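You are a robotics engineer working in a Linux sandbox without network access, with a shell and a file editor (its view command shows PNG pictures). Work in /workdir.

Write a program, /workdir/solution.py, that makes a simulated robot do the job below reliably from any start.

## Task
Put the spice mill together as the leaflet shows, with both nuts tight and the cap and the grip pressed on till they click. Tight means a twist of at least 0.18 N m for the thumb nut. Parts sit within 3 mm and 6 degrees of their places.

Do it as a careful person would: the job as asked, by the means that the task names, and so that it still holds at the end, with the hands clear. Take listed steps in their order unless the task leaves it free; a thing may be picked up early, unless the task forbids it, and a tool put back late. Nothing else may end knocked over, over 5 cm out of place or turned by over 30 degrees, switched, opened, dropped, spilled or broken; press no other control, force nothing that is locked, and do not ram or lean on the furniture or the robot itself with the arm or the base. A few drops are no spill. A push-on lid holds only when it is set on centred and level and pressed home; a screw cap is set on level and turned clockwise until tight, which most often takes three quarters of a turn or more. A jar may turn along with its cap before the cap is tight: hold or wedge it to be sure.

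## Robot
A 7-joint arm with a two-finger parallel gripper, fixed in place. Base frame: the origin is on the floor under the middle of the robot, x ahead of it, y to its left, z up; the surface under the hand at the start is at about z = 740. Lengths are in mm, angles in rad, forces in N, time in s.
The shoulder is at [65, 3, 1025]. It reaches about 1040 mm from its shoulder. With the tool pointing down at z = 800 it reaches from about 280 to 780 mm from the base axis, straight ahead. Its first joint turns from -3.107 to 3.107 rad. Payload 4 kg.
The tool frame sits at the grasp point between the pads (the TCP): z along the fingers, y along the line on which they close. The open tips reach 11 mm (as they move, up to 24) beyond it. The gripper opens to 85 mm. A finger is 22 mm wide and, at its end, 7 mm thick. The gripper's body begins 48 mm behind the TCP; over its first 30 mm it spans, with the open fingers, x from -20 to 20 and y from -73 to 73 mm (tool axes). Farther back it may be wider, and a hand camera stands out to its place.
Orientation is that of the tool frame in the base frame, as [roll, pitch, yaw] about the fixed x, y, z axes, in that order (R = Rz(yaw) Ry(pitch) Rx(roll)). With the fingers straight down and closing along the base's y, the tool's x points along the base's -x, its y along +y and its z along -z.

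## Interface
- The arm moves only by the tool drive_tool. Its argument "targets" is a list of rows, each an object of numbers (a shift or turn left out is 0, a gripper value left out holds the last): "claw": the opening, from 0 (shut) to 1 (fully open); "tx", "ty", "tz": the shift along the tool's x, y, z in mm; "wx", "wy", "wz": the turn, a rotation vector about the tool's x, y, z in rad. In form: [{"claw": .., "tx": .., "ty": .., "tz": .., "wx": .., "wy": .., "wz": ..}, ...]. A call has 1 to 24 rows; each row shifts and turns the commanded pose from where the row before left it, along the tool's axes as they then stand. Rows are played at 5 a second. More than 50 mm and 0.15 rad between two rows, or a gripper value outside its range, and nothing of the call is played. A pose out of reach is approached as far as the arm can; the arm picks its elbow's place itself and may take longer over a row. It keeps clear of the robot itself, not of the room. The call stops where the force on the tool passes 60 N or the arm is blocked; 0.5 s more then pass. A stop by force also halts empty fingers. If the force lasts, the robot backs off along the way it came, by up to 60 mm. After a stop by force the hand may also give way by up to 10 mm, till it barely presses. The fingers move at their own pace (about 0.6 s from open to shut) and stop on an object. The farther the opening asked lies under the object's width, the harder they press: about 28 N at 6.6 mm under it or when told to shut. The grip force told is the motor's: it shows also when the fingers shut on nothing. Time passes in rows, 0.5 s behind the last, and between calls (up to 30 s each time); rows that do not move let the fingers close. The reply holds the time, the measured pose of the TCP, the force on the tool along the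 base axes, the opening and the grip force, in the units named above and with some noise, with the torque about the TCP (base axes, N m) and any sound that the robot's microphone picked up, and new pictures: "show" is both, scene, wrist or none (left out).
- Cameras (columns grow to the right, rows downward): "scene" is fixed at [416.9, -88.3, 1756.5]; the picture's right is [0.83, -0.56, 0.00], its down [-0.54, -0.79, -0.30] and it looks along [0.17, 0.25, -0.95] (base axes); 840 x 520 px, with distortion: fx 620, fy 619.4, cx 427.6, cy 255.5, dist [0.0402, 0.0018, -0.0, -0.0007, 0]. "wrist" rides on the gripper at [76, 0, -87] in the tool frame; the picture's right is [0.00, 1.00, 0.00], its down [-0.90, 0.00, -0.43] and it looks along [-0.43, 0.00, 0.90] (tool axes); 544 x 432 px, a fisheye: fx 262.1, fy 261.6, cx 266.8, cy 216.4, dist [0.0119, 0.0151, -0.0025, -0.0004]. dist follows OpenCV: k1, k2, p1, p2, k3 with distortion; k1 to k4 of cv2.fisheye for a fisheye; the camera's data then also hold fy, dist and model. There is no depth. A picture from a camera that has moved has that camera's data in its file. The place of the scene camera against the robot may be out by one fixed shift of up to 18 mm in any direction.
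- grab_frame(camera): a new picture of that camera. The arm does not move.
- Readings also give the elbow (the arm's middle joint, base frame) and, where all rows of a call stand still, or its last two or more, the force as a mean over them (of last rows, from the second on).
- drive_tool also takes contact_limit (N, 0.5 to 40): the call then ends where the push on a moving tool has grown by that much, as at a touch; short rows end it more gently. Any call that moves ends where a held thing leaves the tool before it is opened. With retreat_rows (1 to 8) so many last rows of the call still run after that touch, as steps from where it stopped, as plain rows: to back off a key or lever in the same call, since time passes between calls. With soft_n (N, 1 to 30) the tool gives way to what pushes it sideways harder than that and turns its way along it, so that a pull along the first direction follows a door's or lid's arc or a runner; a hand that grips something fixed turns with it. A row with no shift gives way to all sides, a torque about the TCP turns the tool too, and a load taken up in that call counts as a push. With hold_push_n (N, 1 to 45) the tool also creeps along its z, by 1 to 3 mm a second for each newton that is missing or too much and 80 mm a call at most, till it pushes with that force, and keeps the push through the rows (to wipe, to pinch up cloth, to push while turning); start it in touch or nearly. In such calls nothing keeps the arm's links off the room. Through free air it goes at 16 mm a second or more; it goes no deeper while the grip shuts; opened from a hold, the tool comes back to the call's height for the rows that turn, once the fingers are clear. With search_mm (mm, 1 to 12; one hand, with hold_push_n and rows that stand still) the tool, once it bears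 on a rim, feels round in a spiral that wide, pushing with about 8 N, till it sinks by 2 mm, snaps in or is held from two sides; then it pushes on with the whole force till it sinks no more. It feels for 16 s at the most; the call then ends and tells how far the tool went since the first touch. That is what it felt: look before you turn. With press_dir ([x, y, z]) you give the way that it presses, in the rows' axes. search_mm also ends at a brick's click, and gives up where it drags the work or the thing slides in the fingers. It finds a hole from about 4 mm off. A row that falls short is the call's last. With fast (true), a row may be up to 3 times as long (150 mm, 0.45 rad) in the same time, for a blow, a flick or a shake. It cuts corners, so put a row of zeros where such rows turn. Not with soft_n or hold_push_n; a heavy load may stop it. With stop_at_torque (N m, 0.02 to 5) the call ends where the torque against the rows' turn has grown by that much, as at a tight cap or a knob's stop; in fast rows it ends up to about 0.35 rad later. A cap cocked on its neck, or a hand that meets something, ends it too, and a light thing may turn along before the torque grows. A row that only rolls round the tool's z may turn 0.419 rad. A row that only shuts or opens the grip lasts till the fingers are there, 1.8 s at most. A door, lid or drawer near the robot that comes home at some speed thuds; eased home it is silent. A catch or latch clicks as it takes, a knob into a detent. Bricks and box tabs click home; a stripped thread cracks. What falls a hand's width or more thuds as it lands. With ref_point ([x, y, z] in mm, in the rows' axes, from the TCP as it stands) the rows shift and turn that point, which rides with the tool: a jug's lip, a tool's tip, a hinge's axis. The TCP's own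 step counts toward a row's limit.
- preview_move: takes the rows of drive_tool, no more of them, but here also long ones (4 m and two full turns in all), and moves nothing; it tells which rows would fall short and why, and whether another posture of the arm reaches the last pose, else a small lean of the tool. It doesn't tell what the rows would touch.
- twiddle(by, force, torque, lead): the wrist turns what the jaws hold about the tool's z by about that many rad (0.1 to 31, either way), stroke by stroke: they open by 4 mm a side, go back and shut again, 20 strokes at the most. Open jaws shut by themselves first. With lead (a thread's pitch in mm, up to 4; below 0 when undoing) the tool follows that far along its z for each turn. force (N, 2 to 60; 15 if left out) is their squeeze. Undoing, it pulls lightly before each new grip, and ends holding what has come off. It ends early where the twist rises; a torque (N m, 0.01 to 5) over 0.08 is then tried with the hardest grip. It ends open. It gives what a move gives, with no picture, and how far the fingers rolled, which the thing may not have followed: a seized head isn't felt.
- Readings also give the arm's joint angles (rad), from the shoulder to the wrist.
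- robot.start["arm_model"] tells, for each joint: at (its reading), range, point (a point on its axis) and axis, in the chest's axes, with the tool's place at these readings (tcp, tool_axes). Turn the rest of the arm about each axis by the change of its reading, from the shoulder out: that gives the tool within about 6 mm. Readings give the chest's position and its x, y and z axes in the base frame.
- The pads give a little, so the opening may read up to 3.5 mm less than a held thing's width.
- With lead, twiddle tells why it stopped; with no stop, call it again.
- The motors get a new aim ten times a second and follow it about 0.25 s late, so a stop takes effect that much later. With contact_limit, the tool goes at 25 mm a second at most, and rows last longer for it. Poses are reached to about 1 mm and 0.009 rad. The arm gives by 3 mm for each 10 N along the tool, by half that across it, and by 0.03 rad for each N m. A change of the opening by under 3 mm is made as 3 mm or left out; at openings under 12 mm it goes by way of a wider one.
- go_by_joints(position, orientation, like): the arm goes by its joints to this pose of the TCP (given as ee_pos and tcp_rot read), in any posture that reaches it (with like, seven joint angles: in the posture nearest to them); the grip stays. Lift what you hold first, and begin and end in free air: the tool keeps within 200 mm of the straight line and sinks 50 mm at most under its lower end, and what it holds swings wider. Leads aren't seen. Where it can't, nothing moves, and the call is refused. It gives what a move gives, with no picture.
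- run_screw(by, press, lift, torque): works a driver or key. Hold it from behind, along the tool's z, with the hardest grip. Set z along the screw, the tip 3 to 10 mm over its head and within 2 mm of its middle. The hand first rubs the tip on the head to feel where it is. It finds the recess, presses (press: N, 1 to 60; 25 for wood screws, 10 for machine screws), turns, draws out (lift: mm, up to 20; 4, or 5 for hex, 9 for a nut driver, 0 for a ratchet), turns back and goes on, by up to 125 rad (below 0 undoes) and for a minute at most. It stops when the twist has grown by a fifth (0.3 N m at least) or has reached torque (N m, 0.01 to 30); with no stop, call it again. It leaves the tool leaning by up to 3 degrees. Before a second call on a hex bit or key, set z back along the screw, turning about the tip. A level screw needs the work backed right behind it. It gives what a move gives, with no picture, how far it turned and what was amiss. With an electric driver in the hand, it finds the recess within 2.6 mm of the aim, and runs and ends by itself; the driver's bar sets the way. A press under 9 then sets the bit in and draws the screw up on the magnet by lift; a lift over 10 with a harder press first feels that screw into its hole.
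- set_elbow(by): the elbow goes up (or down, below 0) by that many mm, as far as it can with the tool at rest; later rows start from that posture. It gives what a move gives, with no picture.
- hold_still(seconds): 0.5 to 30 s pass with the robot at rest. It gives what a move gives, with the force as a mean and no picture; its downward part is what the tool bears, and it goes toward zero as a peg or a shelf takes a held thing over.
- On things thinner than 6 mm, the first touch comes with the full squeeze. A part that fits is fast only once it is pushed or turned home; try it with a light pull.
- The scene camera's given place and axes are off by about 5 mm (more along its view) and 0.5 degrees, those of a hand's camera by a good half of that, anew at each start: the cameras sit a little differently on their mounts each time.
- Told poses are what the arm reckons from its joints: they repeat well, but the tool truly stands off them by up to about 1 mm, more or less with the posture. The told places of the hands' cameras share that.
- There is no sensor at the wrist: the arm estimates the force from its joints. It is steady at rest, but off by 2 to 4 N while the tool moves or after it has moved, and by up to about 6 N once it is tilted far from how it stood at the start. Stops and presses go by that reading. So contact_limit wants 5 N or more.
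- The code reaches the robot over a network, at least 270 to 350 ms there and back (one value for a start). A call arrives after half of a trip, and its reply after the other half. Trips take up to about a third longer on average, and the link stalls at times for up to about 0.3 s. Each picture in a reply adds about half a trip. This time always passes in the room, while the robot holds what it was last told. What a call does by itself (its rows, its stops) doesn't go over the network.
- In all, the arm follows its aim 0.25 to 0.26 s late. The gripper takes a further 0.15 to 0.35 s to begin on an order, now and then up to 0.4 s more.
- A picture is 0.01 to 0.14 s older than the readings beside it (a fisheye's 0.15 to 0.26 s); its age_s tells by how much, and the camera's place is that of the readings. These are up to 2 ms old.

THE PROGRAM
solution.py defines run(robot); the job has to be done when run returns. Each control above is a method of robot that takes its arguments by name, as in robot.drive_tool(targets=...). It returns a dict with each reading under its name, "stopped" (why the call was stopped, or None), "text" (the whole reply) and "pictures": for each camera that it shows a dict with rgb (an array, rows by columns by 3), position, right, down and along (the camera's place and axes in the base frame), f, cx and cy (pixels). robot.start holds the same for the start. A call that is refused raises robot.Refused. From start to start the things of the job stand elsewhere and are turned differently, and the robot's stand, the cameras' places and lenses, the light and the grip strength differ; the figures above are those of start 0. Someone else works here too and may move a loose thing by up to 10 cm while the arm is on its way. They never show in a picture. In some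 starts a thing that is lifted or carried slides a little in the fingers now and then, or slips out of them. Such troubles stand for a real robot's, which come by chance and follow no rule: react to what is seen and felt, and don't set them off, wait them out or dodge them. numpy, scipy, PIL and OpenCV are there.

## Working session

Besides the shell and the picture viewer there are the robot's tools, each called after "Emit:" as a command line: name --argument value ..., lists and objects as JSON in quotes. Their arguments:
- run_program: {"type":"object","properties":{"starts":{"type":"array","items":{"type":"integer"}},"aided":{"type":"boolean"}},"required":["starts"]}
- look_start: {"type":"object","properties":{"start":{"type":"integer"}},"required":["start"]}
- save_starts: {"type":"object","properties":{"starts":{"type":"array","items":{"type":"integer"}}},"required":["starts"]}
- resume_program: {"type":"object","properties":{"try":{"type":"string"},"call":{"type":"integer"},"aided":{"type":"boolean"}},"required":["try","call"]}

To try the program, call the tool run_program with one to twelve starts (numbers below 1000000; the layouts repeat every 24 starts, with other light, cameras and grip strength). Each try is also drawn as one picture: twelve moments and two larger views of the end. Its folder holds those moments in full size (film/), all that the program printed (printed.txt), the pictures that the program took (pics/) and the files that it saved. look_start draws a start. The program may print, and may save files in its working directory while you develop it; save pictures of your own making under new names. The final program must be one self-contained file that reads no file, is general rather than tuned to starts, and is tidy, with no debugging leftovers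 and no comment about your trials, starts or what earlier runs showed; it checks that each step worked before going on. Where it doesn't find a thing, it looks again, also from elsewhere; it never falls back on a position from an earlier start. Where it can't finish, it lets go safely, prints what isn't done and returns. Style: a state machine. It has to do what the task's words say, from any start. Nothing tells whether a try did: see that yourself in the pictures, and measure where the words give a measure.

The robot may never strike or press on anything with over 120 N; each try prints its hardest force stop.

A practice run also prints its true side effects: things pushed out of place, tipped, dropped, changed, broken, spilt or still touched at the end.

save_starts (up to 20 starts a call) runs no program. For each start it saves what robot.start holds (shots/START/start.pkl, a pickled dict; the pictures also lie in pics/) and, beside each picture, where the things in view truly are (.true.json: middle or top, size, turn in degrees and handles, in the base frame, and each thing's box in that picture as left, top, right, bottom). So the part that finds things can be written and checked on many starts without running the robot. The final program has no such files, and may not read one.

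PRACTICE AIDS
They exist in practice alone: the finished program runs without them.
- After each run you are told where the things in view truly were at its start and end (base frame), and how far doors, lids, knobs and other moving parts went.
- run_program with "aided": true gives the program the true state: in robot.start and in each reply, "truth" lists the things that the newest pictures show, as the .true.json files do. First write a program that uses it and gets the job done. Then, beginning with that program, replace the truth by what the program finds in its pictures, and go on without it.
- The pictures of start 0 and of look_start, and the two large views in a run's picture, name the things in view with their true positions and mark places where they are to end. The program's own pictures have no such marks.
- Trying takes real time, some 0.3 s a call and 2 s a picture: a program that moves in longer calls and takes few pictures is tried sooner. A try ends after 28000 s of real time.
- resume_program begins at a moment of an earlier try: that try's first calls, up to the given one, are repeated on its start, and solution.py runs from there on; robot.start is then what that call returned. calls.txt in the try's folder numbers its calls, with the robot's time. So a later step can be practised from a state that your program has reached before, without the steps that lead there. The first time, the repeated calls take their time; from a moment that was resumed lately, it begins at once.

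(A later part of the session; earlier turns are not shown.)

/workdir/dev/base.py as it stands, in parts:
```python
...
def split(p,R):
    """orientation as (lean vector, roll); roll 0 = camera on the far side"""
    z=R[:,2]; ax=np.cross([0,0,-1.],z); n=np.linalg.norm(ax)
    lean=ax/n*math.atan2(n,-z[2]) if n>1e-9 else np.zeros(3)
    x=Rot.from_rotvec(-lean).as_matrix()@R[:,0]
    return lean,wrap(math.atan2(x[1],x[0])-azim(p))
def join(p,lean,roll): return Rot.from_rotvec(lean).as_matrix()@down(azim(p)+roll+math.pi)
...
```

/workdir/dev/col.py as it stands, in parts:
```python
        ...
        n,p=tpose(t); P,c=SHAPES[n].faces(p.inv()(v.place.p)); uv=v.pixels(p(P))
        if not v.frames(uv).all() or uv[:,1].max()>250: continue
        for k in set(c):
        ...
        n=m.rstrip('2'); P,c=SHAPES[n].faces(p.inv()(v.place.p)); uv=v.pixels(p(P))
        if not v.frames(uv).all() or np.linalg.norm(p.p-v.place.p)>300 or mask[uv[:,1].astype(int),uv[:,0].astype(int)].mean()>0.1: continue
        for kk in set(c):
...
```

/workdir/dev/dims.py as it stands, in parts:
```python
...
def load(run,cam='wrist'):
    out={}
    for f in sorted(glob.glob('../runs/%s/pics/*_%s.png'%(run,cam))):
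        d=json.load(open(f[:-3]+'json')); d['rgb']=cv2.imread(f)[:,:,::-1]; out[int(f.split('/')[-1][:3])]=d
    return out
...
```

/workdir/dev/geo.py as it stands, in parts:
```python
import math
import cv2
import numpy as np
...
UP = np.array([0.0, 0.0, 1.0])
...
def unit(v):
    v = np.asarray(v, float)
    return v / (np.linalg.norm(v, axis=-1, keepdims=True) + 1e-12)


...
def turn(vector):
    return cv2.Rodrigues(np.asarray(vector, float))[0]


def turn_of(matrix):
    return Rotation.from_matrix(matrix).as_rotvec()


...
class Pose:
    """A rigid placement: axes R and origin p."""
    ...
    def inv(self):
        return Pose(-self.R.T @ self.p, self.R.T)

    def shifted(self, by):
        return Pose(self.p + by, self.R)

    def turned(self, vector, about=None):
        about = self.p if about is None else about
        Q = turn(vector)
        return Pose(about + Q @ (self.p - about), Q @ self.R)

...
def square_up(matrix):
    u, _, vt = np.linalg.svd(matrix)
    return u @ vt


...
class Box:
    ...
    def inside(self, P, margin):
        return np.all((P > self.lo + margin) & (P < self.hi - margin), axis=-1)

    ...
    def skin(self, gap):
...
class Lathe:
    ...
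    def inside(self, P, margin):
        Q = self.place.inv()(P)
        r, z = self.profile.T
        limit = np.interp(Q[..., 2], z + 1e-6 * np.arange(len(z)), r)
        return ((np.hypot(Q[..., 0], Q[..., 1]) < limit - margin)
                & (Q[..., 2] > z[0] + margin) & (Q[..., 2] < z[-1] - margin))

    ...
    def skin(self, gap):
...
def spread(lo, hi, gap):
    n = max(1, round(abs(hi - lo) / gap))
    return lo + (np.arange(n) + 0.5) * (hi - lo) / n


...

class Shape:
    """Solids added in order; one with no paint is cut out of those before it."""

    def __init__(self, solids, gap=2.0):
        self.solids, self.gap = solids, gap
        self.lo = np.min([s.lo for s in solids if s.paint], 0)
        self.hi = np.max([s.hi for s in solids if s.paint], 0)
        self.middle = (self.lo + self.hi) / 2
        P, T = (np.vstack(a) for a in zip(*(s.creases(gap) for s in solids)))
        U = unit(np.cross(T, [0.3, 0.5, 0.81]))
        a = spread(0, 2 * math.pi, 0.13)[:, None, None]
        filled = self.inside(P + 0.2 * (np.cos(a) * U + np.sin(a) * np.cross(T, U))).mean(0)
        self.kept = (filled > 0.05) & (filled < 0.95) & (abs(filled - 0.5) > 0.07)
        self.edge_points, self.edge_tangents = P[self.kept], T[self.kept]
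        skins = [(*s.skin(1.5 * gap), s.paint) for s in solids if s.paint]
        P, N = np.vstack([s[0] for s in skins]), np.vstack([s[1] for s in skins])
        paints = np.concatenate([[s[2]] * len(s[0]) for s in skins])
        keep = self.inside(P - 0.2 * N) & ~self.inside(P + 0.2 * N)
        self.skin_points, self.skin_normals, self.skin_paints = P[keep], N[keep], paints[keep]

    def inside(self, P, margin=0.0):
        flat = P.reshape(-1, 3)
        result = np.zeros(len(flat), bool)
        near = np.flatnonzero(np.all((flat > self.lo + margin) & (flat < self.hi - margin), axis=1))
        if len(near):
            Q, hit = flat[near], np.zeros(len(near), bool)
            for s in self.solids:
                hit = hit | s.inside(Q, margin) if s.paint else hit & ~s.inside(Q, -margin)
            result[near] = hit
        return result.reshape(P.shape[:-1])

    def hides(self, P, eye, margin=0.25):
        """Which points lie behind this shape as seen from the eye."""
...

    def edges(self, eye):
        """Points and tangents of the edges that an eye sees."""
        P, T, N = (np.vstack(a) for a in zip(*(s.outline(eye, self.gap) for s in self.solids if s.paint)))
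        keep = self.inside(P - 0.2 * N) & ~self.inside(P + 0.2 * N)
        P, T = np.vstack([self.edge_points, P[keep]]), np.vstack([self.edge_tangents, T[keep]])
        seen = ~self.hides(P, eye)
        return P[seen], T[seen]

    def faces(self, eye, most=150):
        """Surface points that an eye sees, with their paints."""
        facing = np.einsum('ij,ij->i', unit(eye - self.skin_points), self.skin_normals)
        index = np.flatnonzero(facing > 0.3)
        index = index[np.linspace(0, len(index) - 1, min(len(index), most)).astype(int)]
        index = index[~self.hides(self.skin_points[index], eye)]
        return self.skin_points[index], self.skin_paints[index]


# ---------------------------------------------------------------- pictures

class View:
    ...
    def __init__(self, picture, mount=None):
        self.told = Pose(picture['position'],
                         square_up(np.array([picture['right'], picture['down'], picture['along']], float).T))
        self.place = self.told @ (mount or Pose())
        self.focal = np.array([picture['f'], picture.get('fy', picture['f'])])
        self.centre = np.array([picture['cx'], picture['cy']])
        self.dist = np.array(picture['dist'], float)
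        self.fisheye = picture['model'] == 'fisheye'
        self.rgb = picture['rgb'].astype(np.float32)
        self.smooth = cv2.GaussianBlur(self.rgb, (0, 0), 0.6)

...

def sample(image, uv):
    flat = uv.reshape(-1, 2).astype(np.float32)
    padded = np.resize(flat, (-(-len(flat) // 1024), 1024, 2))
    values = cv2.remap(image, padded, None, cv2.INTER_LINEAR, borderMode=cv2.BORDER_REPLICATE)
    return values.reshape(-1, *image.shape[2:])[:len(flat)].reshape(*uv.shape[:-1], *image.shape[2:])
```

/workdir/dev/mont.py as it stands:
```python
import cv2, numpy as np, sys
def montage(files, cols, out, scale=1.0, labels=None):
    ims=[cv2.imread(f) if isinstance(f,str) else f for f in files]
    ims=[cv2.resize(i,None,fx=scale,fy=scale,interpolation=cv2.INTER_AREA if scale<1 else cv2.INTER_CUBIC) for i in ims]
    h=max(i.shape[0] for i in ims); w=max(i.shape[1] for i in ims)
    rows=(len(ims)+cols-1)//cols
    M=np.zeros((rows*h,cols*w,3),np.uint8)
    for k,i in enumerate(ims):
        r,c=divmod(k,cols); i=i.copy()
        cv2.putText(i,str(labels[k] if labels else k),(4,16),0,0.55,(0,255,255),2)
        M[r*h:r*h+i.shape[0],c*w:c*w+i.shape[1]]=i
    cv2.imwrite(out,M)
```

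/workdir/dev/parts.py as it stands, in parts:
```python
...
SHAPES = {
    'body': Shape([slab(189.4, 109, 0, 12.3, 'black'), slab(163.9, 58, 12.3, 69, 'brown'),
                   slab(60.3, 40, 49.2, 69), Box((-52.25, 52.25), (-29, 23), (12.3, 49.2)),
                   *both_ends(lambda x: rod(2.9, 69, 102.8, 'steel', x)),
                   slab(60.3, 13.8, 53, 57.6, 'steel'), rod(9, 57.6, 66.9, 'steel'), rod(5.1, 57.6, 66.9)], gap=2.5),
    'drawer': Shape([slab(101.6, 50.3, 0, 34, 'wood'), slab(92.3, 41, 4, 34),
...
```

```bash
cd /workdir/dev; sed -i 's/if not v.frames(uv).all() or uv\[:,1\]/if len(uv)==0 or not v.frames(uv).all() or uv[:,1]/; s/if not v.frames(uv).all() or np.linalg/if len(uv)==0 or not v.frames(uv).all() or np.linalg/' col.py; python3 col.py; python3 -c "
exec(open('geo.py').read()+open('parts.py').read())
for n,s in SHAPES.items(): print(n,len(s.edge_points),len(s.skin_points),len(s.faces(np.array([50,50,300.]))[0]),end='; ')"
```

```text
('arm', 'black') 12 u [-0.07 -0.02  0.02] v [-0.01  0.07  0.1 ] L [0.23 0.26 0.33]
('body', 'black') 3 u [0.02 0.05 0.09] v [-0.15  0.01  0.02] L [0.26 0.29 0.34]
('arm', 'black*') 1064 u [-0.14 -0.    0.03] v [0.01 0.05 0.25] L [0.04 0.31 0.53]
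('body', 'black*') 263 u [0.   0.03 0.12] v [-0.07  0.01  0.03] L [0.03 0.23 0.49]
('blue tray', 'blue') 5 u [-0.27 -0.22 -0.12] v [0.15 0.29 0.34] L [0.61 0.7  0.85]
('cap', 'brass') 4 u [-0.24 -0.04  0.12] v [-0.13 -0.05  0.08] L [0.42 0.47 0.51]
('hopper', 'brass') 1 u [0.18 0.18 0.18] v [-1.05 -1.05 -1.05] L [0.48 0.48 0.48]
('cap', 'brass*') 1499 u [-0.06  0.23  0.35] v [-1.61 -0.93 -0.1 ] L [0.12 0.53 0.85]
('deck', 'brass*') 27 u [0.19 0.33 0.46] v [-1.72 -1.38 -0.71] L [0.5  0.66 0.8 ]
('drawer', 'brass*') 114 u [0.02 0.23 0.47] v [-1.63 -1.18 -0.34] L [0.37 0.54 1.05]
('hopper', 'brass*') 487 u [0.15 0.3  0.56] v [-1.62 -1.06 -0.36] L [0.18 0.56 0.82]
('body', 'brown') 3 u [0.47 0.52 0.62] v [-0.62 -0.4  -0.25] L [0.59 0.6  0.64]
('cover', 'brown') 2 u [0.47 0.51 0.55] v [-0.46 -0.4  -0.34] L [0.64 0.65 0.65]
('body', 'brown*') 291 u [0.29 0.56 0.95] v [-0.59 -0.31 -0.09] L [0.25 0.61 0.91]
('cover', 'brown*') 1050 u [0.31 0.52 0.71] v [-0.51 -0.27  0.09] L [0.15 0.65 0.83]
('collar', 'red') 3 u [0.38 0.65 0.89] v [0.12 0.12 0.21] L [0.34 0.55 0.58]
('collar', 'red*') 1239 u [0.76 1.2  1.53] v [-0.2  -0.05  0.29] L [0.19 0.57 0.98]
('nut', 'steel') 29 u [-0.26 -0.11 -0.02] v [-0.06 -0.03 -0.01] L [0.46 0.54 0.61]
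('spindle', 'steel') 2 u [-0.09 -0.08 -0.06] v [-0.06 -0.05 -0.05] L [0.62 0.63 0.64]
('arm', 'steel*') 86 u [-0.16 -0.03  0.05] v [0.   0.14 0.35] L [0.1  0.5  0.93]
('body', 'steel*') 66 u [0.01 0.1  0.75] v [-0.47 -0.06  0.01] L [0.23 0.49 0.97]
('nut', 'steel*') 2065 u [-0.63 -0.    0.08] v [-0.07  0.    0.04] L [0.36 0.58 1.25]
('spindle', 'steel*') 347 u [-0.37 -0.03  0.07] v [-0.12 -0.03  0.01] L [0.39 0.55 0.74]
('teal tray', 'teal') 4 u [-0.38 -0.27 -0.13] v [-0.02 -0.01  0.  ] L [0.63 0.64 0.76]
('ring', 'white') 15 u [-0.05 -0.02 -0.01] v [0.   0.02 0.04] L [1.01 1.1  1.22]
('spindle', 'white') 2 u [-0.06 -0.04 -0.03] v [-0.01  0.    0.01] L [0.94 0.99 1.04]
('ring', 'white*') 827 u [-0.07 -0.01  0.02] v [-0.07  0.01  0.04] L [0.56 1.11 1.27]
('spindle', 'white*') 346 u [-0.13 -0.01  0.02] v [-0.1  -0.04  0.01] L [0.41 0.71 1.06]
('deck', 'wood') 1 u [0.08 0.08 0.08] v [-0.31 -0.31 -0.31] L [1.12 1.12 1.12]
('drawer', 'wood') 2 u [0.18 0.18 0.19] v [-0.38 -0.36 -0.34] L [0.85 0.85 0.86]
('deck', 'wood*') 265 u [0.09 0.14 0.22] v [-0.39 -0.31 -0.26] L [0.75 1.05 1.15]
('drawer', 'wood*') 902 u [0.05 0.14 0.22] v [-0.54 -0.36 -0.18] L [0.31 0.86 1.14]
('grip', 'wood*') 1200 u [0.1  0.2  0.26] v [-0.47 -0.36 -0.22] L [0.36 0.83 1.18]
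body 1620 5582 105; drawer 782 2024 147; deck 764 2496 147; ring 528 1119 150; spindle 247 1056 139; hopper 1194 3746 99; nut 250 639 142; cover 401 1356 150; collar 182 450 120; arm 473 1038 149; cap 183 584 150; grip 331 1046 150; teal tray 812 1424 0; blue tray 812 1424 0; 
```

```bash
cd /workdir/dev; python3 - <<'E'
s=open('geo.py').read()
s=s.replace("""        skins = [(*s.skin(1.5 * gap), s.paint) for s in solids if s.paint]
        P, N = np.vstack([s[0] for s in skins]), np.vstack([s[1] for s in skins])
        paints = np.concatenate([[s[2]] * len(s[0]) for s in skins])
""","""        skins = [s.skin(1.5 * gap) for s in solids]
        P = np.vstack([P for P, _ in skins])
        N = np.vstack([N if s.paint else -N for s, (_, N) in zip(solids, skins)])
        paints = np.concatenate([[s.paint or solids[0].paint] * len(P) for s, (P, _) in zip(solids, skins)])
""")
s=s.replace("""        self.middle = (self.lo + self.hi) / 2
""","""        self.middle = (self.lo + self.hi) / 2
        self.radius = np.linalg.norm(self.hi - self.lo) / 2
        self.templates = {}
""")
a=s.index("# ---------------------------------------------------------------- pictures")
s=s[:a].rstrip()+'''

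    def template(self, eye):
        """A thinned-out copy of edges() and faces(), shared among nearby eyes."""
        away = eye - self.middle
        key = tuple(np.round(unit(away) * 8).astype(int)) + (round(3 * math.log(np.linalg.norm(away))),)
        if key not in self.templates:
            P, T = self.edges(eye)
            index = np.linspace(0, len(P) - 1, min(len(P), 140)).astype(int)
            self.templates[key] = (P[index], T[index], *self.faces(eye, 70))
        return self.templates[key]
'''
open('geo0.py','w').write(s)
E
cat >> parts.py <<'E'

# How often a thing repeats in one turn about its upright axis; 0 for a round one.
REPEATS = {'body': 1, 'drawer': 1, 'arm': 1, 'deck': 2, 'hopper': 2, 'teal tray': 2, 'blue tray': 2}

# The ways in which a thing can rest on a flat top, as turns in degrees about its x and y.
RESTS = {
    'drawer': [(0, 0), (-90, 0), (180, 0)],
    'deck': [(0, 0), (180, 0)],
    'ring': [(0, 0), (180, 0), (0, 90)],
    'spindle': [(0, 0), (0, 95)],
    'hopper': [(0, 0), (180, 0)],
    'nut': [(0, 0), (180, 0), (0, 90)],
    'cover': [(0, 0), (180, 0), (0, 90)],
    'collar': [(0, 0), (0, 90)],
    'arm': [(0, 0), (90, 0), (-90, 0), (180, 9)],
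    'cap': [(0, 0), (0, 90), (180, 0)],
    'grip': [(0, 78), (0, 90), (0, 0), (180, 0)],
}


def rests(kind):
    return [turn([0, math.radians(b), 0]) @ turn([math.radians(a), 0, 0]) for a, b in RESTS.get(kind, [(0, 0)])]


class Thing:
    """A shape at a pose, with how well the last picture bore that pose out."""

    def __init__(self, kind, pose, match=0.0):
        self.kind, self.shape, self.pose, self.match = kind, SHAPES[kind], pose, match

    def at(self, pose):
        return Thing(self.kind, pose)

    @property
    def middle(self):
        return self.pose(self.shape.middle)

    @property
    def points(self):
        return self.pose(np.vstack([self.shape.edge_points, self.shape.skin_points[::3]]))

    def holds(self, P, margin=0.0):
        return self.shape.inside(self.pose.inv()(P), margin)


def resting(kind, R, middle, floor):
    """A thing turned by R, its middle over the given spot and its lowest point on the floor."""
    shape = SHAPES[kind]
    p = np.asarray(middle, float)[:2] - (R @ shape.middle)[:2]
    return Thing(kind, Pose([*p, floor - (shape.edge_points @ R[2]).min()], R))


# ---------------------------------------------------------------- the hand's bulk

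def tip_reach(opening):
    """How far the fingertips stand beyond the TCP."""
    return math.sqrt(57 ** 2 - (opening / 2 - 5.5) ** 2) - 32.6


@functools.lru_cache(None)
def hand_shape(opening):
    half, tip = opening / 2, tip_reach(opening)
    swung = 0.8 * (1 - opening / 85)
    knuckle = np.array([30.6 + 31.7 * math.cos(swung - 0.12), -83.5 + 31.7 * math.sin(swung - 0.12)])
    halves = [(11, half, half + 7.3, tip - 38, tip), (8, half + 7, half + 14, tip - 38, tip - 6),
              (14, half, half + 17, tip - 52, tip - 38), (14, half + 10, half + 31, tip - 57, tip - 45),
              (20, 0, 38, -80, -48), (40, 0, 44, -145, -78), (47, 0, 47, -350, -145)]
    for width, a, b in ((19.5, np.array([13.2, -77.5]), np.array([half + 8.3, tip - 52])),
                        (13.5, knuckle, np.array([half + 25.7, tip - 51]))):
        for y, z in np.linspace(a, b, 6):
            halves.append((width, y - 6.5, y + 6.5, z - 6, z + 6))
    solids = [Box((-w, w), sorted((side * y0, side * y1)), (z0, z1), 'black')
              for w, y0, y1, z0, z1 in halves for side in (-1, 1)]
    cameras = [Box((40, 100), (-22, 22), (-125, -73), 'black'), Box((40, 95), (-50, 50), (-215, -140), 'white')]
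    return Bulk(solids + cameras)
E
python3 - <<'E'
s=open('/workdir/dev/geo0.py').read()
a=s.index("class Shape:"); 
b=s.index("    def inside(self, P, margin=0.0):"); c=s.index("    def edges(self, eye):")
init=s[a:b]; common=s[b:c]; rest=s[c:]
bulk='''class Bulk:
    """Solids added in order; one with no paint is cut out of those before it."""

    def __init__(self, solids):
        self.solids = solids
        self.lo = np.min([s.lo for s in solids if s.paint], 0)
        self.hi = np.max([s.hi for s in solids if s.paint], 0)
        self.middle = (self.lo + self.hi) / 2
        self.radius = np.linalg.norm(self.hi - self.lo) / 2

'''+common
init='''
class Shape(Bulk):
    """A bulk with the edges and the painted faces by which a camera knows it."""

    def __init__(self, solids, gap=2.0):
        super().__init__(solids)
        self.gap = gap
'''+init[init.index("        self.templates = {}"):]
s=s[:a]+bulk+init+rest
s=s.replace("import math\nimport cv2","import functools\nimport itertools\nimport math\n\nimport cv2")
s=s.replace("self.kept = (","keep = (").replace("P[self.kept], T[self.kept]","P[keep], T[keep]")
open('/workdir/dev/geo0.py','w').write(s)
E
cat > sight.py <<'E'


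# ---------------------------------------------------------------- pictures

def sample(image, uv):
    flat = uv.reshape(-1, 2).astype(np.float32)
    padded = np.resize(flat, (-(-len(flat) // 1024), 1024, 2))
    values = cv2.remap(image, padded, None, cv2.INTER_LINEAR, borderMode=cv2.BORDER_REPLICATE)
    return values.reshape(-1, *image.shape[2:])[:len(flat)].reshape(*uv.shape[:-1], *image.shape[2:])


def ramp(x, zero, one):
    return np.clip((x - zero) / (one - zero), 0, 1)


def paint_maps(rgb):
    """For each paint, how much each pixel looks like it; the grey table sets white."""
    pixels = rgb[::3, ::3].reshape(-1, 3)
    grey = pixels[(np.ptp(pixels, axis=1) < 0.25 * pixels.mean(1)) & (pixels.mean(1) > 90) & (pixels.max(1) < 250)]
    white = np.median(grey, 0) if len(grey) > 200 else np.full(3, 190.0)
    even = rgb * (white.mean() / white).astype(np.float32) + 8
    red, blue = np.log(even[..., 0] / even[..., 1]), np.log(even[..., 2] / even[..., 1])
    light = (even.max(2) - 8) / max(float(white.mean()), 150.0)
    plain = ramp(abs(red), 0.3, 0.15) * ramp(abs(blue), 0.25, 0.12)
    return {
        'black': ramp(abs(red), 0.35, 0.2) * ramp(abs(blue - 0.05), 0.35, 0.2) * ramp(light, 0.7, 0.45),
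        'white': plain * ramp(light, 0.4, 0.7),
        'steel': np.maximum(plain * ramp(light, 0.1, 0.3), 0.4),
        'blue': ramp(red, -0.05, -0.18) * ramp(blue, 0.1, 0.2),
        'teal': ramp(red, -0.12, -0.28) * ramp(abs(blue), 0.22, 0.12),
        'brass': ramp(blue, -0.3, -0.6) * ramp(red, 0.75, 0.5),
        'brown': ramp(red, 0.22, 0.38) * ramp(red, 1.3, 0.9) * ramp(blue, 0.1, -0.1) * ramp(blue, -0.95, -0.7),
        'red': ramp(red, 0.45, 0.8) * ramp(blue, -0.35, -0.2),
        'wood': ramp(red, -0.03, 0.05) * ramp(red, 0.45, 0.3) * ramp(blue, -0.1, -0.2) * ramp(blue, -0.85, -0.6),
    }


def edge_maps(rgb):
    """For eight directions, how clear an edge facing that way runs within a pixel of each pixel."""
    gx, gy = (cv2.Sobel(rgb, cv2.CV_32F, *d, scale=1 / 8) for d in ((1, 0), (0, 1)))
    xx, yy, xy = (gx * gx).sum(2), (gy * gy).sum(2), (gx * gy).sum(2)
    facing = 0.5 * np.arctan2(2 * xy, xx - yy)
    slope = np.sqrt(xx + yy)
    rows, columns = np.indices(slope.shape, np.float32)
    beside = [cv2.remap(slope, columns + k * np.cos(facing), rows + k * np.sin(facing), cv2.INTER_LINEAR)
              for k in (-1, 1)]
    clear = ramp(slope / (rgb.mean(2) + 40), 0.025, 0.11) * (slope >= np.maximum(*beside))
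    maps = [(clear * np.cos(facing - k * math.pi / 8) ** 12).astype(np.float32) for k in range(8)]
    return np.stack([0.75 * cv2.dilate(m, np.ones((3, 3))) + 0.25 * m for m in maps])


class View:
    """A picture with its camera. `mount` corrects the camera's told place; `hand` is what the hand hides."""

    def __init__(self, picture, mount=None):
        self.told = Pose(picture['position'],
                         square_up(np.array([picture['right'], picture['down'], picture['along']], float).T))
        self.place = self.told @ (mount or Pose())
        self.focal = np.array([picture['f'], picture.get('fy', picture['f'])])
        self.centre = np.array([picture['cx'], picture['cy']])
        self.dist = np.array(picture['dist'], float)
        self.fisheye = picture['model'] == 'fisheye'
        self.rgb = cv2.GaussianBlur(picture['rgb'].astype(np.float32), (0, 0), 0.6)
        self.tool, self.hand = None, None
        self.levels = {}

    def pixels(self, P):
        x, y, z = np.moveaxis(self.place.inv()(P), -1, 0)
        if self.fisheye:
            r = np.hypot(x, y) + 1e-9
            t = np.arctan2(r, z)
            k, t2 = self.dist, np.minimum(t * t, 2.0)
            gain = t * (1 + t2 * (k[0] + t2 * (k[1] + t2 * (k[2] + t2 * k[3])))) / r
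            a, b = x * gain, y * gain
        else:
            k1, k2, p1, p2, k3 = self.dist
            x, y = x / z, y / z
            r2 = x * x + y * y
            gain = 1 + r2 * (k1 + r2 * (k2 + r2 * k3))
            a = x * gain + 2 * p1 * x * y + p2 * (r2 + 2 * x * x)
            b = y * gain + p1 * (r2 + 2 * y * y) + 2 * p2 * x * y
        return np.stack([a, b], -1) * self.focal + self.centre

    def shows(self, P, others=()):
        """Which points are in the picture and not behind the hand or the other things."""
        uv = self.pixels(P)
        seen = np.all((uv > 5) & (uv < np.array(self.rgb.shape[1::-1]) - 5), axis=1)
        if self.fisheye:
            seen &= np.linalg.norm(uv - self.centre, axis=1) < 265
        hiders = [(t.shape, t.pose, 0.0) for t in others] + ([(self.hand, self.tool, -1.2)] if self.hand else [])
        for bulk, pose, margin in hiders:
            back = pose.inv()
            seen[seen] = ~bulk.hides(back(P[seen]), back(self.place.p), margin)
        return seen

    def across(self, P, T):
        """Pixels of edge points, and the edges' normals in the picture."""
        uv = self.pixels(P)
        along = unit(self.pixels(P + 0.1 * T) - uv)
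        return uv, np.stack([-along[:, 1], along[:, 0]], 1)

    def find_edges(self, uv, normal, reach):
        """The offset along each normal to the best edge within reach, and how clear that edge is."""
        step = 0.5
        s = np.arange(-reach - 1, reach + 1.01, step)
        tangent = np.stack([normal[:, 1], -normal[:, 0]], 1)
        line = uv[:, None] + s[:, None] * normal[:, None]
        colour = sum(sample(self.rgb, line + k * tangent[:, None]) for k in (-1, 0, 1)) / 3
        slope = np.linalg.norm(colour[:, 2:] - colour[:, :-2], axis=2)
        s = s[1:-1]
        clear = slope / (colour[:, 1:-1].mean(2) + 40)
        peak = (slope[:, 1:-1] >= slope[:, :-2]) & (slope[:, 1:-1] > slope[:, 2:])
        merit = peak * np.minimum(clear[:, 1:-1], 0.25) * np.exp(-0.5 * (s[1:-1] / (0.7 * reach)) ** 2)
        rows, best = np.arange(len(uv)), merit.argmax(1) + 1
        a, b, c = (slope[rows, best + k] for k in (-1, 0, 1))
        offset = s[best] + step * np.clip(0.5 * (a - c) / (a - 2 * b + c - 1e-9), -0.5, 0.5)
        return offset, ramp(clear[rows, best], 0.025, 0.125) * (merit.max(1) > 0)

    @functools.cached_property
    def paints(self):
        return paint_maps(self.rgb)

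    def maps(self, shrink):
        """The eight edge maps and then the paint maps, of the picture made smaller by `shrink`."""
        if shrink not in self.levels:
            def small(image):
                return cv2.resize(image, None, fx=1 / shrink, fy=1 / shrink, interpolation=cv2.INTER_AREA)
            self.levels[shrink] = np.concatenate([edge_maps(small(self.rgb)), [small(m) for m in self.paints.values()]])
        return self.levels[shrink]

    def scale(self, p):
        """Pixels to the millimetre at a point."""
        return self.focal[0] / np.linalg.norm(p - self.place.p)


# ---------------------------------------------------------------- fitting shapes to pictures

def seen_edges(view, thing, others):
    P, T = thing.shape.edges(thing.pose.inv()(view.place.p))
    seen = view.shows(thing.pose(P), others)
    return P[seen], T[seen], seen.mean()


def misfit(view, pose, P, T, reach):
    """For edge points: their places, pixels moved per millimetre, offsets to the picture's edges, weights."""
    W = pose(P)
    uv, normal = view.across(W, T @ pose.R.T)
    offset, clear = view.find_edges(uv, normal, reach)
    gain = np.stack([np.einsum('ij,ij->i', view.pixels(W + 0.01 * e) - uv, normal) / 0.01 for e in np.eye(3)], 1)
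    return W, gain, offset, 0.6 * clear / (1 + (offset / (0.3 * reach)) ** 2) ** 2


def rate(view, thing, others=()):
    """How well a picture bears out a thing's pose, from 0 to 1, by its edges and its paint."""
    P, T, share = seen_edges(view, thing, others)
    if share < 0.15 or len(P) < 20:
        return 0.0
    uv, normal = view.across(thing.pose(P), T @ thing.pose.R.T)
    offset, clear = view.find_edges(uv, normal, 2)
    edges = np.mean(np.sqrt(clear) * np.exp(-0.5 * (offset / 0.7) ** 2))
    F, paints = thing.shape.faces(thing.pose.inv()(view.place.p))
    seen = view.shows(thing.pose(F), others)
    uv, paints = view.pixels(thing.pose(F[seen])), paints[seen]
    painted = sum(sample(view.paints[p], uv[paints == p]).sum() for p in set(paints)) / max(len(uv), 1)
    return float(edges * ramp(painted, 0.1, 0.65))


def fit(views, thing, slack, others=(), reaches=(5, 3, 2, 2), axes=np.eye(3), pivot=None, prior=None):
    """Slide a thing onto the pictures' edges.

    `slack` tells how far it may stray from `prior`: three shifts and three turns about `pivot`, along `axes`.
    """
    prior = prior or thing.pose
    anchor = thing.shape.middle if pivot is None else prior.inv()(pivot)
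    basis = np.kron(np.eye(2), axes)
    stiffness = basis @ np.diag(1 / np.square(slack)) @ basis.T
    pose, edges = thing.pose, None
    for k, reach in enumerate(reaches):
        if k % 2 == 0:
            edges = [seen_edges(view, thing.at(pose), others)[:2] for view in views]
        for _ in range(2):
            H = stiffness.copy()
            g = -stiffness @ np.r_[pose(anchor) - prior(anchor), turn_of(pose.R @ prior.R.T)]
            for view, (P, T) in zip(views, edges):
                if len(P):
                    W, gain, offset, weight = misfit(view, pose, P, T, reach)
                    J = np.c_[gain, np.cross(W - pose(anchor), gain)]
                    H += J.T @ (J * weight[:, None])
                    g += J.T @ (weight * offset)
            x = np.linalg.solve(H, g)
            pose = pose.turned(x[3:], pose(anchor)).shifted(x[:3])
    found = thing.at(pose)
    found.match = float(np.mean([rate(view, found, others) for view in views]))
    return found


def shrink_for(view, thing):
    return next((s for s in (1, 1.5, 2, 3, 4) if thing.shape.radius * view.scale(thing.middle) / s < 30), 6)


def slide(view, thing, span, plane=np.eye(3)[:2]):
    """Shift a thing by up to `span` in a plane to where it suits the picture best: (score, thing)."""
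    shrink = shrink_for(view, thing)
    maps = view.maps(shrink)
    P, T, F, paints = thing.shape.template(thing.pose.inv()(view.place.p))
    uv, normal = view.across(thing.pose(P), T @ thing.pose.R.T)
    layers = np.r_[np.round(np.arctan2(normal[:, 1], normal[:, 0]) * 8 / math.pi).astype(int) % 8,
                   [8 + list(view.paints).index(p) for p in paints]].astype(int)
    weights = np.r_[np.full(len(P), 0.6 / len(P)), np.full(len(F), 0.4 / max(len(F), 1))]
    uv = np.round((np.vstack([uv, view.pixels(thing.pose(F))]) + 0.5) / shrink - 0.5).astype(int)
    gain = (view.pixels(thing.middle + plane) - view.pixels(thing.middle)).T / shrink
    n = int(span * np.abs(gain).max()) + 1
    pad = 2 * n + 1
    maps = view.levels.setdefault((shrink, pad), None)
    if maps is None:
        maps = view.levels[shrink, pad] = np.pad(view.maps(shrink), ((0, 0), (pad, pad), (pad, pad)))
    windows = np.lib.stride_tricks.sliding_window_view(maps, (pad, pad), axis=(1, 2))
    columns, rows = (np.clip(uv[:, k] + pad - n, 0, windows.shape[2 - k] - 1) for k in (0, 1))
    score = np.tensordot(weights.astype(np.float32), windows[layers, rows, columns], 1)
    row, column = np.unravel_index(score.argmax(), score.shape)
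    shift = np.linalg.lstsq(gain, [column - n, row - n], rcond=None)[0] @ plane
    return float(score.max()), thing.at(thing.pose.shifted(shift))


def headings(view, thing, around=math.pi):
    """The thing turned about the vertical in steps that its template can tell apart."""
    flat = abs(thing.pose.R[2, 2]) > 0.99
    repeats = REPEATS.get(thing.kind, 0 if flat else 1)
    if repeats == 0:
        return [thing]
    step = 3.0 * shrink_for(view, thing) / (thing.shape.radius * view.scale(thing.middle))
    limit = min(around, math.pi / repeats)
    return [thing.at(thing.pose.turned(UP * a, thing.middle)) for a in spread(-limit, limit, min(step, 0.25))]


RESTING = (20, 20, 0.3, 0.001, 0.001, 0.5)


def spot(view, seeds, span, others=(), keep=3):
    """The best fits, best first, of things that rest within `span` of the seeds."""
    scored = sorted((slide(view, seed, span) for seed in seeds), key=lambda s: -s[0])
    chosen = []
    for _, thing in scored:
        if len(chosen) < keep and not any(np.linalg.norm(thing.middle - t.middle) < 0.4 * thing.shape.radius
                                          and np.linalg.norm(turn_of(thing.pose.R @ t.pose.R.T)) < 0.2 for t in chosen):
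            chosen.append(thing)
    fits = [fit([view], t, RESTING, others, (2 * shrink_for(view, t) + 1, 3, 2, 2)) for t in chosen]
    return sorted(fits, key=lambda t: -t.match)


def sweep(view, kind, cells, floor_at, ways, others=(), keep=4):
    """Search a picture for a kind of thing over cells of the table, each 80 mm wide."""
    shape, seeds = SHAPES[kind], []
    paint = max(set(shape.skin_paints), key=list(shape.skin_paints).count)
    paint = 'brown' if kind == 'body' else paint
    probes = np.array([[x, y, 0] for x in spread(-45, 45, 4) for y in spread(-45, 45, 4)])
    for cell in cells:
        centre = np.array([*cell, floor_at(cell) + shape.middle[2]])
        if not view.shows(centre[None])[0]:
            continue
        area = 16 * sample(view.paints[paint], view.pixels(centre + probes)).sum()
        if area > min(0.1 * shape.radius ** 2, 2000):
            for R in ways:
                seeds += headings(view, resting(kind, R, cell, floor_at(cell)))
    rough = sorted((slide(view, seed, 45) for seed in seeds), key=lambda s: -s[0])[:12 * keep]
    seeds = [resting(kind, t.pose.R, t.middle, floor_at(t.middle)) for _, t in rough]
    return spot(view, seeds, 8, others, keep)
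E
python3 - <<'E'
s=open('/workdir/dev/sight.py').read()
s=s.replace("""    maps = view.maps(shrink)
    P, T, F""","    P, T, F")
s=s.replace("""    pad = 2 * n + 1
    maps = view.levels.setdefault((shrink, pad), None)
    if maps is None:
        maps = view.levels[shrink, pad] = np.pad(view.maps(shrink), ((0, 0), (pad, pad), (pad, pad)))
    windows = np.lib.stride_tricks.sliding_window_view(maps, (pad, pad), axis=(1, 2))
    columns, rows = (np.clip(uv[:, k] + pad - n, 0, windows.shape[2 - k] - 1) for k in (0, 1))
""","""    windows = np.lib.stride_tricks.sliding_window_view(view.maps(shrink), (2 * n + 1, 2 * n + 1), axis=(1, 2))
    columns, rows = (np.clip(uv[:, k] + BORDER - n, 0, windows.shape[2 - k] - 1) for k in (0, 1))
""").replace("n = int(span * np.abs(gain).max()) + 1","n = min(int(span * np.abs(gain).max()) + 1, BORDER // 2 - 1)")
s=s.replace("""            self.levels[shrink] = np.concatenate([edge_maps(small(self.rgb)), [small(m) for m in self.paints.values()]])
""","""            maps = np.concatenate([edge_maps(small(self.rgb)), [small(m) for m in self.paints.values()]])
            self.levels[shrink] = np.pad(maps.astype(np.float32), ((0, 0), (BORDER, BORDER), (BORDER, BORDER)))
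""").replace("def sample(image","BORDER = 100\n\n\ndef sample(image")
open('/workdir/dev/sight.py','w').write(s)
E
cat > lib.py <<'E'
import pickle, json, glob, time, os
_d=os.path.dirname(os.path.abspath(__file__))
for _f in ('geo0.py','parts.py','sight.py','arm.py','job.py'):
    if os.path.exists(_d+'/'+_f): exec(compile(open(_d+'/'+_f).read(),_f,'exec'))
np.set_printoptions(precision=2,suppress=True,linewidth=170)
NAMES={'spice mill body':'body','spice catcher':'drawer','mill deck':'deck','grinding ring':'ring','grinding spindle':'spindle','brass hopper':'hopper','hopper cover':'cover','red collar':'collar','crank arm':'arm','thumb nut':'nut','spindle cap':'cap','crank grip':'grip','blue mill tray':'blue tray','teal mill tray':'teal tray'}
def loadpics(run,cam='wrist'):
    out={}
    for f in sorted(glob.glob(_d+'/../runs/%s*/pics/*_%s.png'%(run,cam))):
        d=json.load(open(f[:-3]+'json')); d['rgb']=cv2.imread(f)[:,:,::-1]; out[int(f.split('/')[-1].split('_')[0])]=d
    return out
from mont import montage
E
cat > t1.py <<'E'
from lib import *
cells=[(60+x,y) for x in range(-120,900,80) for y in range(-880,900,80) if 300<math.hypot(x,y)<860 and abs(math.atan2(y,x))<1.6]
print(len(cells))
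for i in range(24):
    s=pickle.load(open('../shots/%d/start.pkl'%i,'rb')); v=View(s['pictures']['scene'])
    tr=json.load(open('../shots/%d/pics/000_scene.true.json'%i))['things']; out=[]; t0=time.time()
    for k in ('teal tray','blue tray','body'):
        f=sweep(v,k,cells,lambda c:740,rests(k),keep=3)
        T=[t for t in tr if NAMES.get(t['name'])==k]
        out.append('%s %s %s'%(k[:4],[round(t.match,2) for t in f],(f[0].middle[:2]-T[0]['centre'][:2]).round() if T and f else f[0].middle[:2].round() if f else None))
    print(i,' | '.join(out),round(time.time()-t0,1))
E
python3 t1.py
```

```text
161
0 teal [0.62, 0.24, 0.16] [669. 332.] | blue [0.55, 0.5, 0.39] [-5. -6.] | body [0.15, 0.12, 0.07] [-460.  316.] 2.7
1 teal [0.64, 0.2, 0.15] [286. 700.] | blue [0.58, 0.32, 0.28] [681. 306.] | body [0.81, 0.79, 0.22] [ 1. -5.] 2.2
2 teal [0.25, 0.22, 0.17] [-0. -6.] | blue [0.58, 0.55, 0.24] [ 653. -233.] | body [0.61, 0.59, 0.28] [ -1. -11.] 0.9
3 teal [0.51, 0.49, 0.28] [3. 7.] | blue [0.64, 0.59, 0.18] [ 662. -207.] | body [0.77, 0.77, 0.34] [4. 9.] 0.9
4 teal [0.45, 0.29, 0.25] [-6. -9.] | blue [0.65, 0.43, 0.38] [ 668. -294.] | body [0.73, 0.69, 0.24] [-6. -9.] 0.8
5 teal [0.55, 0.25, 0.19] [654. 154.] | blue [0.57, 0.56, 0.4] [ 645. -358.] | body [0.86, 0.86, 0.3] [-9. 11.] 1.3
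6 teal [0.37, 0.25, 0.15] [-4.  3.] | blue [0.57, 0.54, 0.46] [ 652. -269.] | body [0.77, 0.77, 0.26] [-2.  2.] 1.9
7 teal [0.55, 0.51, 0.26] [683. 220.] | blue [0.45, 0.45, 0.21] [22. -1.] | body [0.78, 0.77, 0.26] [16.  1.] 0.7
8 teal [0.35, 0.33, 0.24] [-1. 17.] | blue [0.66, 0.53, 0.34] [ 671. -162.] | body [0.09, 0.08, 0.06] [-412.  317.] 1.0
9 teal [0.56, 0.26, 0.14] [ 754. -285.] | blue [0.56, 0.28, 0.23] [ 385. -621.] | body [0.79, 0.76, 0.31] [ 8. -6.] 0.9
10 teal [0.51, 0.2, 0.19] [659. 240.] | blue [0.57, 0.49, 0.3] [ 655. -272.] | body [0.78, 0.76, 0.38] [-1. -0.] 0.9
11 teal [0.47, 0.19, 0.18] [664. 160.] | blue [0.53, 0.52, 0.28] [ 670. -375.] | body [0.8, 0.74, 0.28] [15. -3.] 0.8
12 teal [0.59, 0.52, 0.16] [677. 291.] | blue [0.56, 0.54, 0.33] [8. 5.] | body [0.8, 0.8, 0.26] [7. 5.] 1.0
13 teal [0.52, 0.33, 0.18] [663. 336.] | blue [0.58, 0.56, 0.36] [4. 0.] | body [0.75, 0.69, 0.34] [1. 4.] 0.8
14 teal [0.52, 0.39, 0.31] [-0. 11.] | blue [0.64, 0.62, 0.31] [ 658. -209.] | body [0.73, 0.73, 0.27] [-1.  9.] 0.9
15 teal [0.65, 0.37, 0.26] [344. 655.] | blue [0.68, 0.36, 0.22] [10. -3.] | body [0.81, 0.81, 0.29] [10. -2.] 0.7
16 teal [0.59, 0.38, 0.15] [-4. -7.] | blue [0.57, 0.54, 0.39] [ 649. -326.] | body [0.75, 0.72, 0.28] [-5. -6.] 0.8
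17 teal [0.58, 0.57, 0.27] [660. 331.] | blue [0.61, 0.43, 0.34] [ 660. -212.] | body [0.13, 0.1, 0.02] [-480. -569.] 1.1
18 teal [0.51, 0.46, 0.19] [2. 3.] | blue [0.49, 0.39, 0.2] [ 677. -210.] | body [0.08, 0.05, 0.04] [-434.  470.] 0.8
19 teal [0.49, 0.3, 0.16] [326. 677.] | blue [0.4, 0.26, 0.12] [12.  3.] | body [0.53, 0.29, 0.12] [6. 6.] 0.7
20 teal [0.49, 0.26, 0.14] [646. 306.] | blue [0.54, 0.51, 0.39] [ 650. -240.] | body [0.79, 0.72, 0.24] [-13.   1.] 0.8
21 teal [0.43, 0.25, 0.23] [345. 659.] | blue [0.59, 0.36, 0.21] [704. 290.] | body [0.83, 0.78, 0.36] [  8. -11.] 0.7
22 teal [0.47, 0.44, 0.35] [683. 277.] | blue [0.6, 0.51, 0.32] [17. -5.] | body [0.72, 0.69, 0.37] [17. -3.] 1.0
23 teal [0.54, 0.44, 0.14] [667. 241.] | blue [0.6, 0.49, 0.35] [-1.  2.] | body [0.8, 0.78, 0.34] [-0.  2.] 0.9
```

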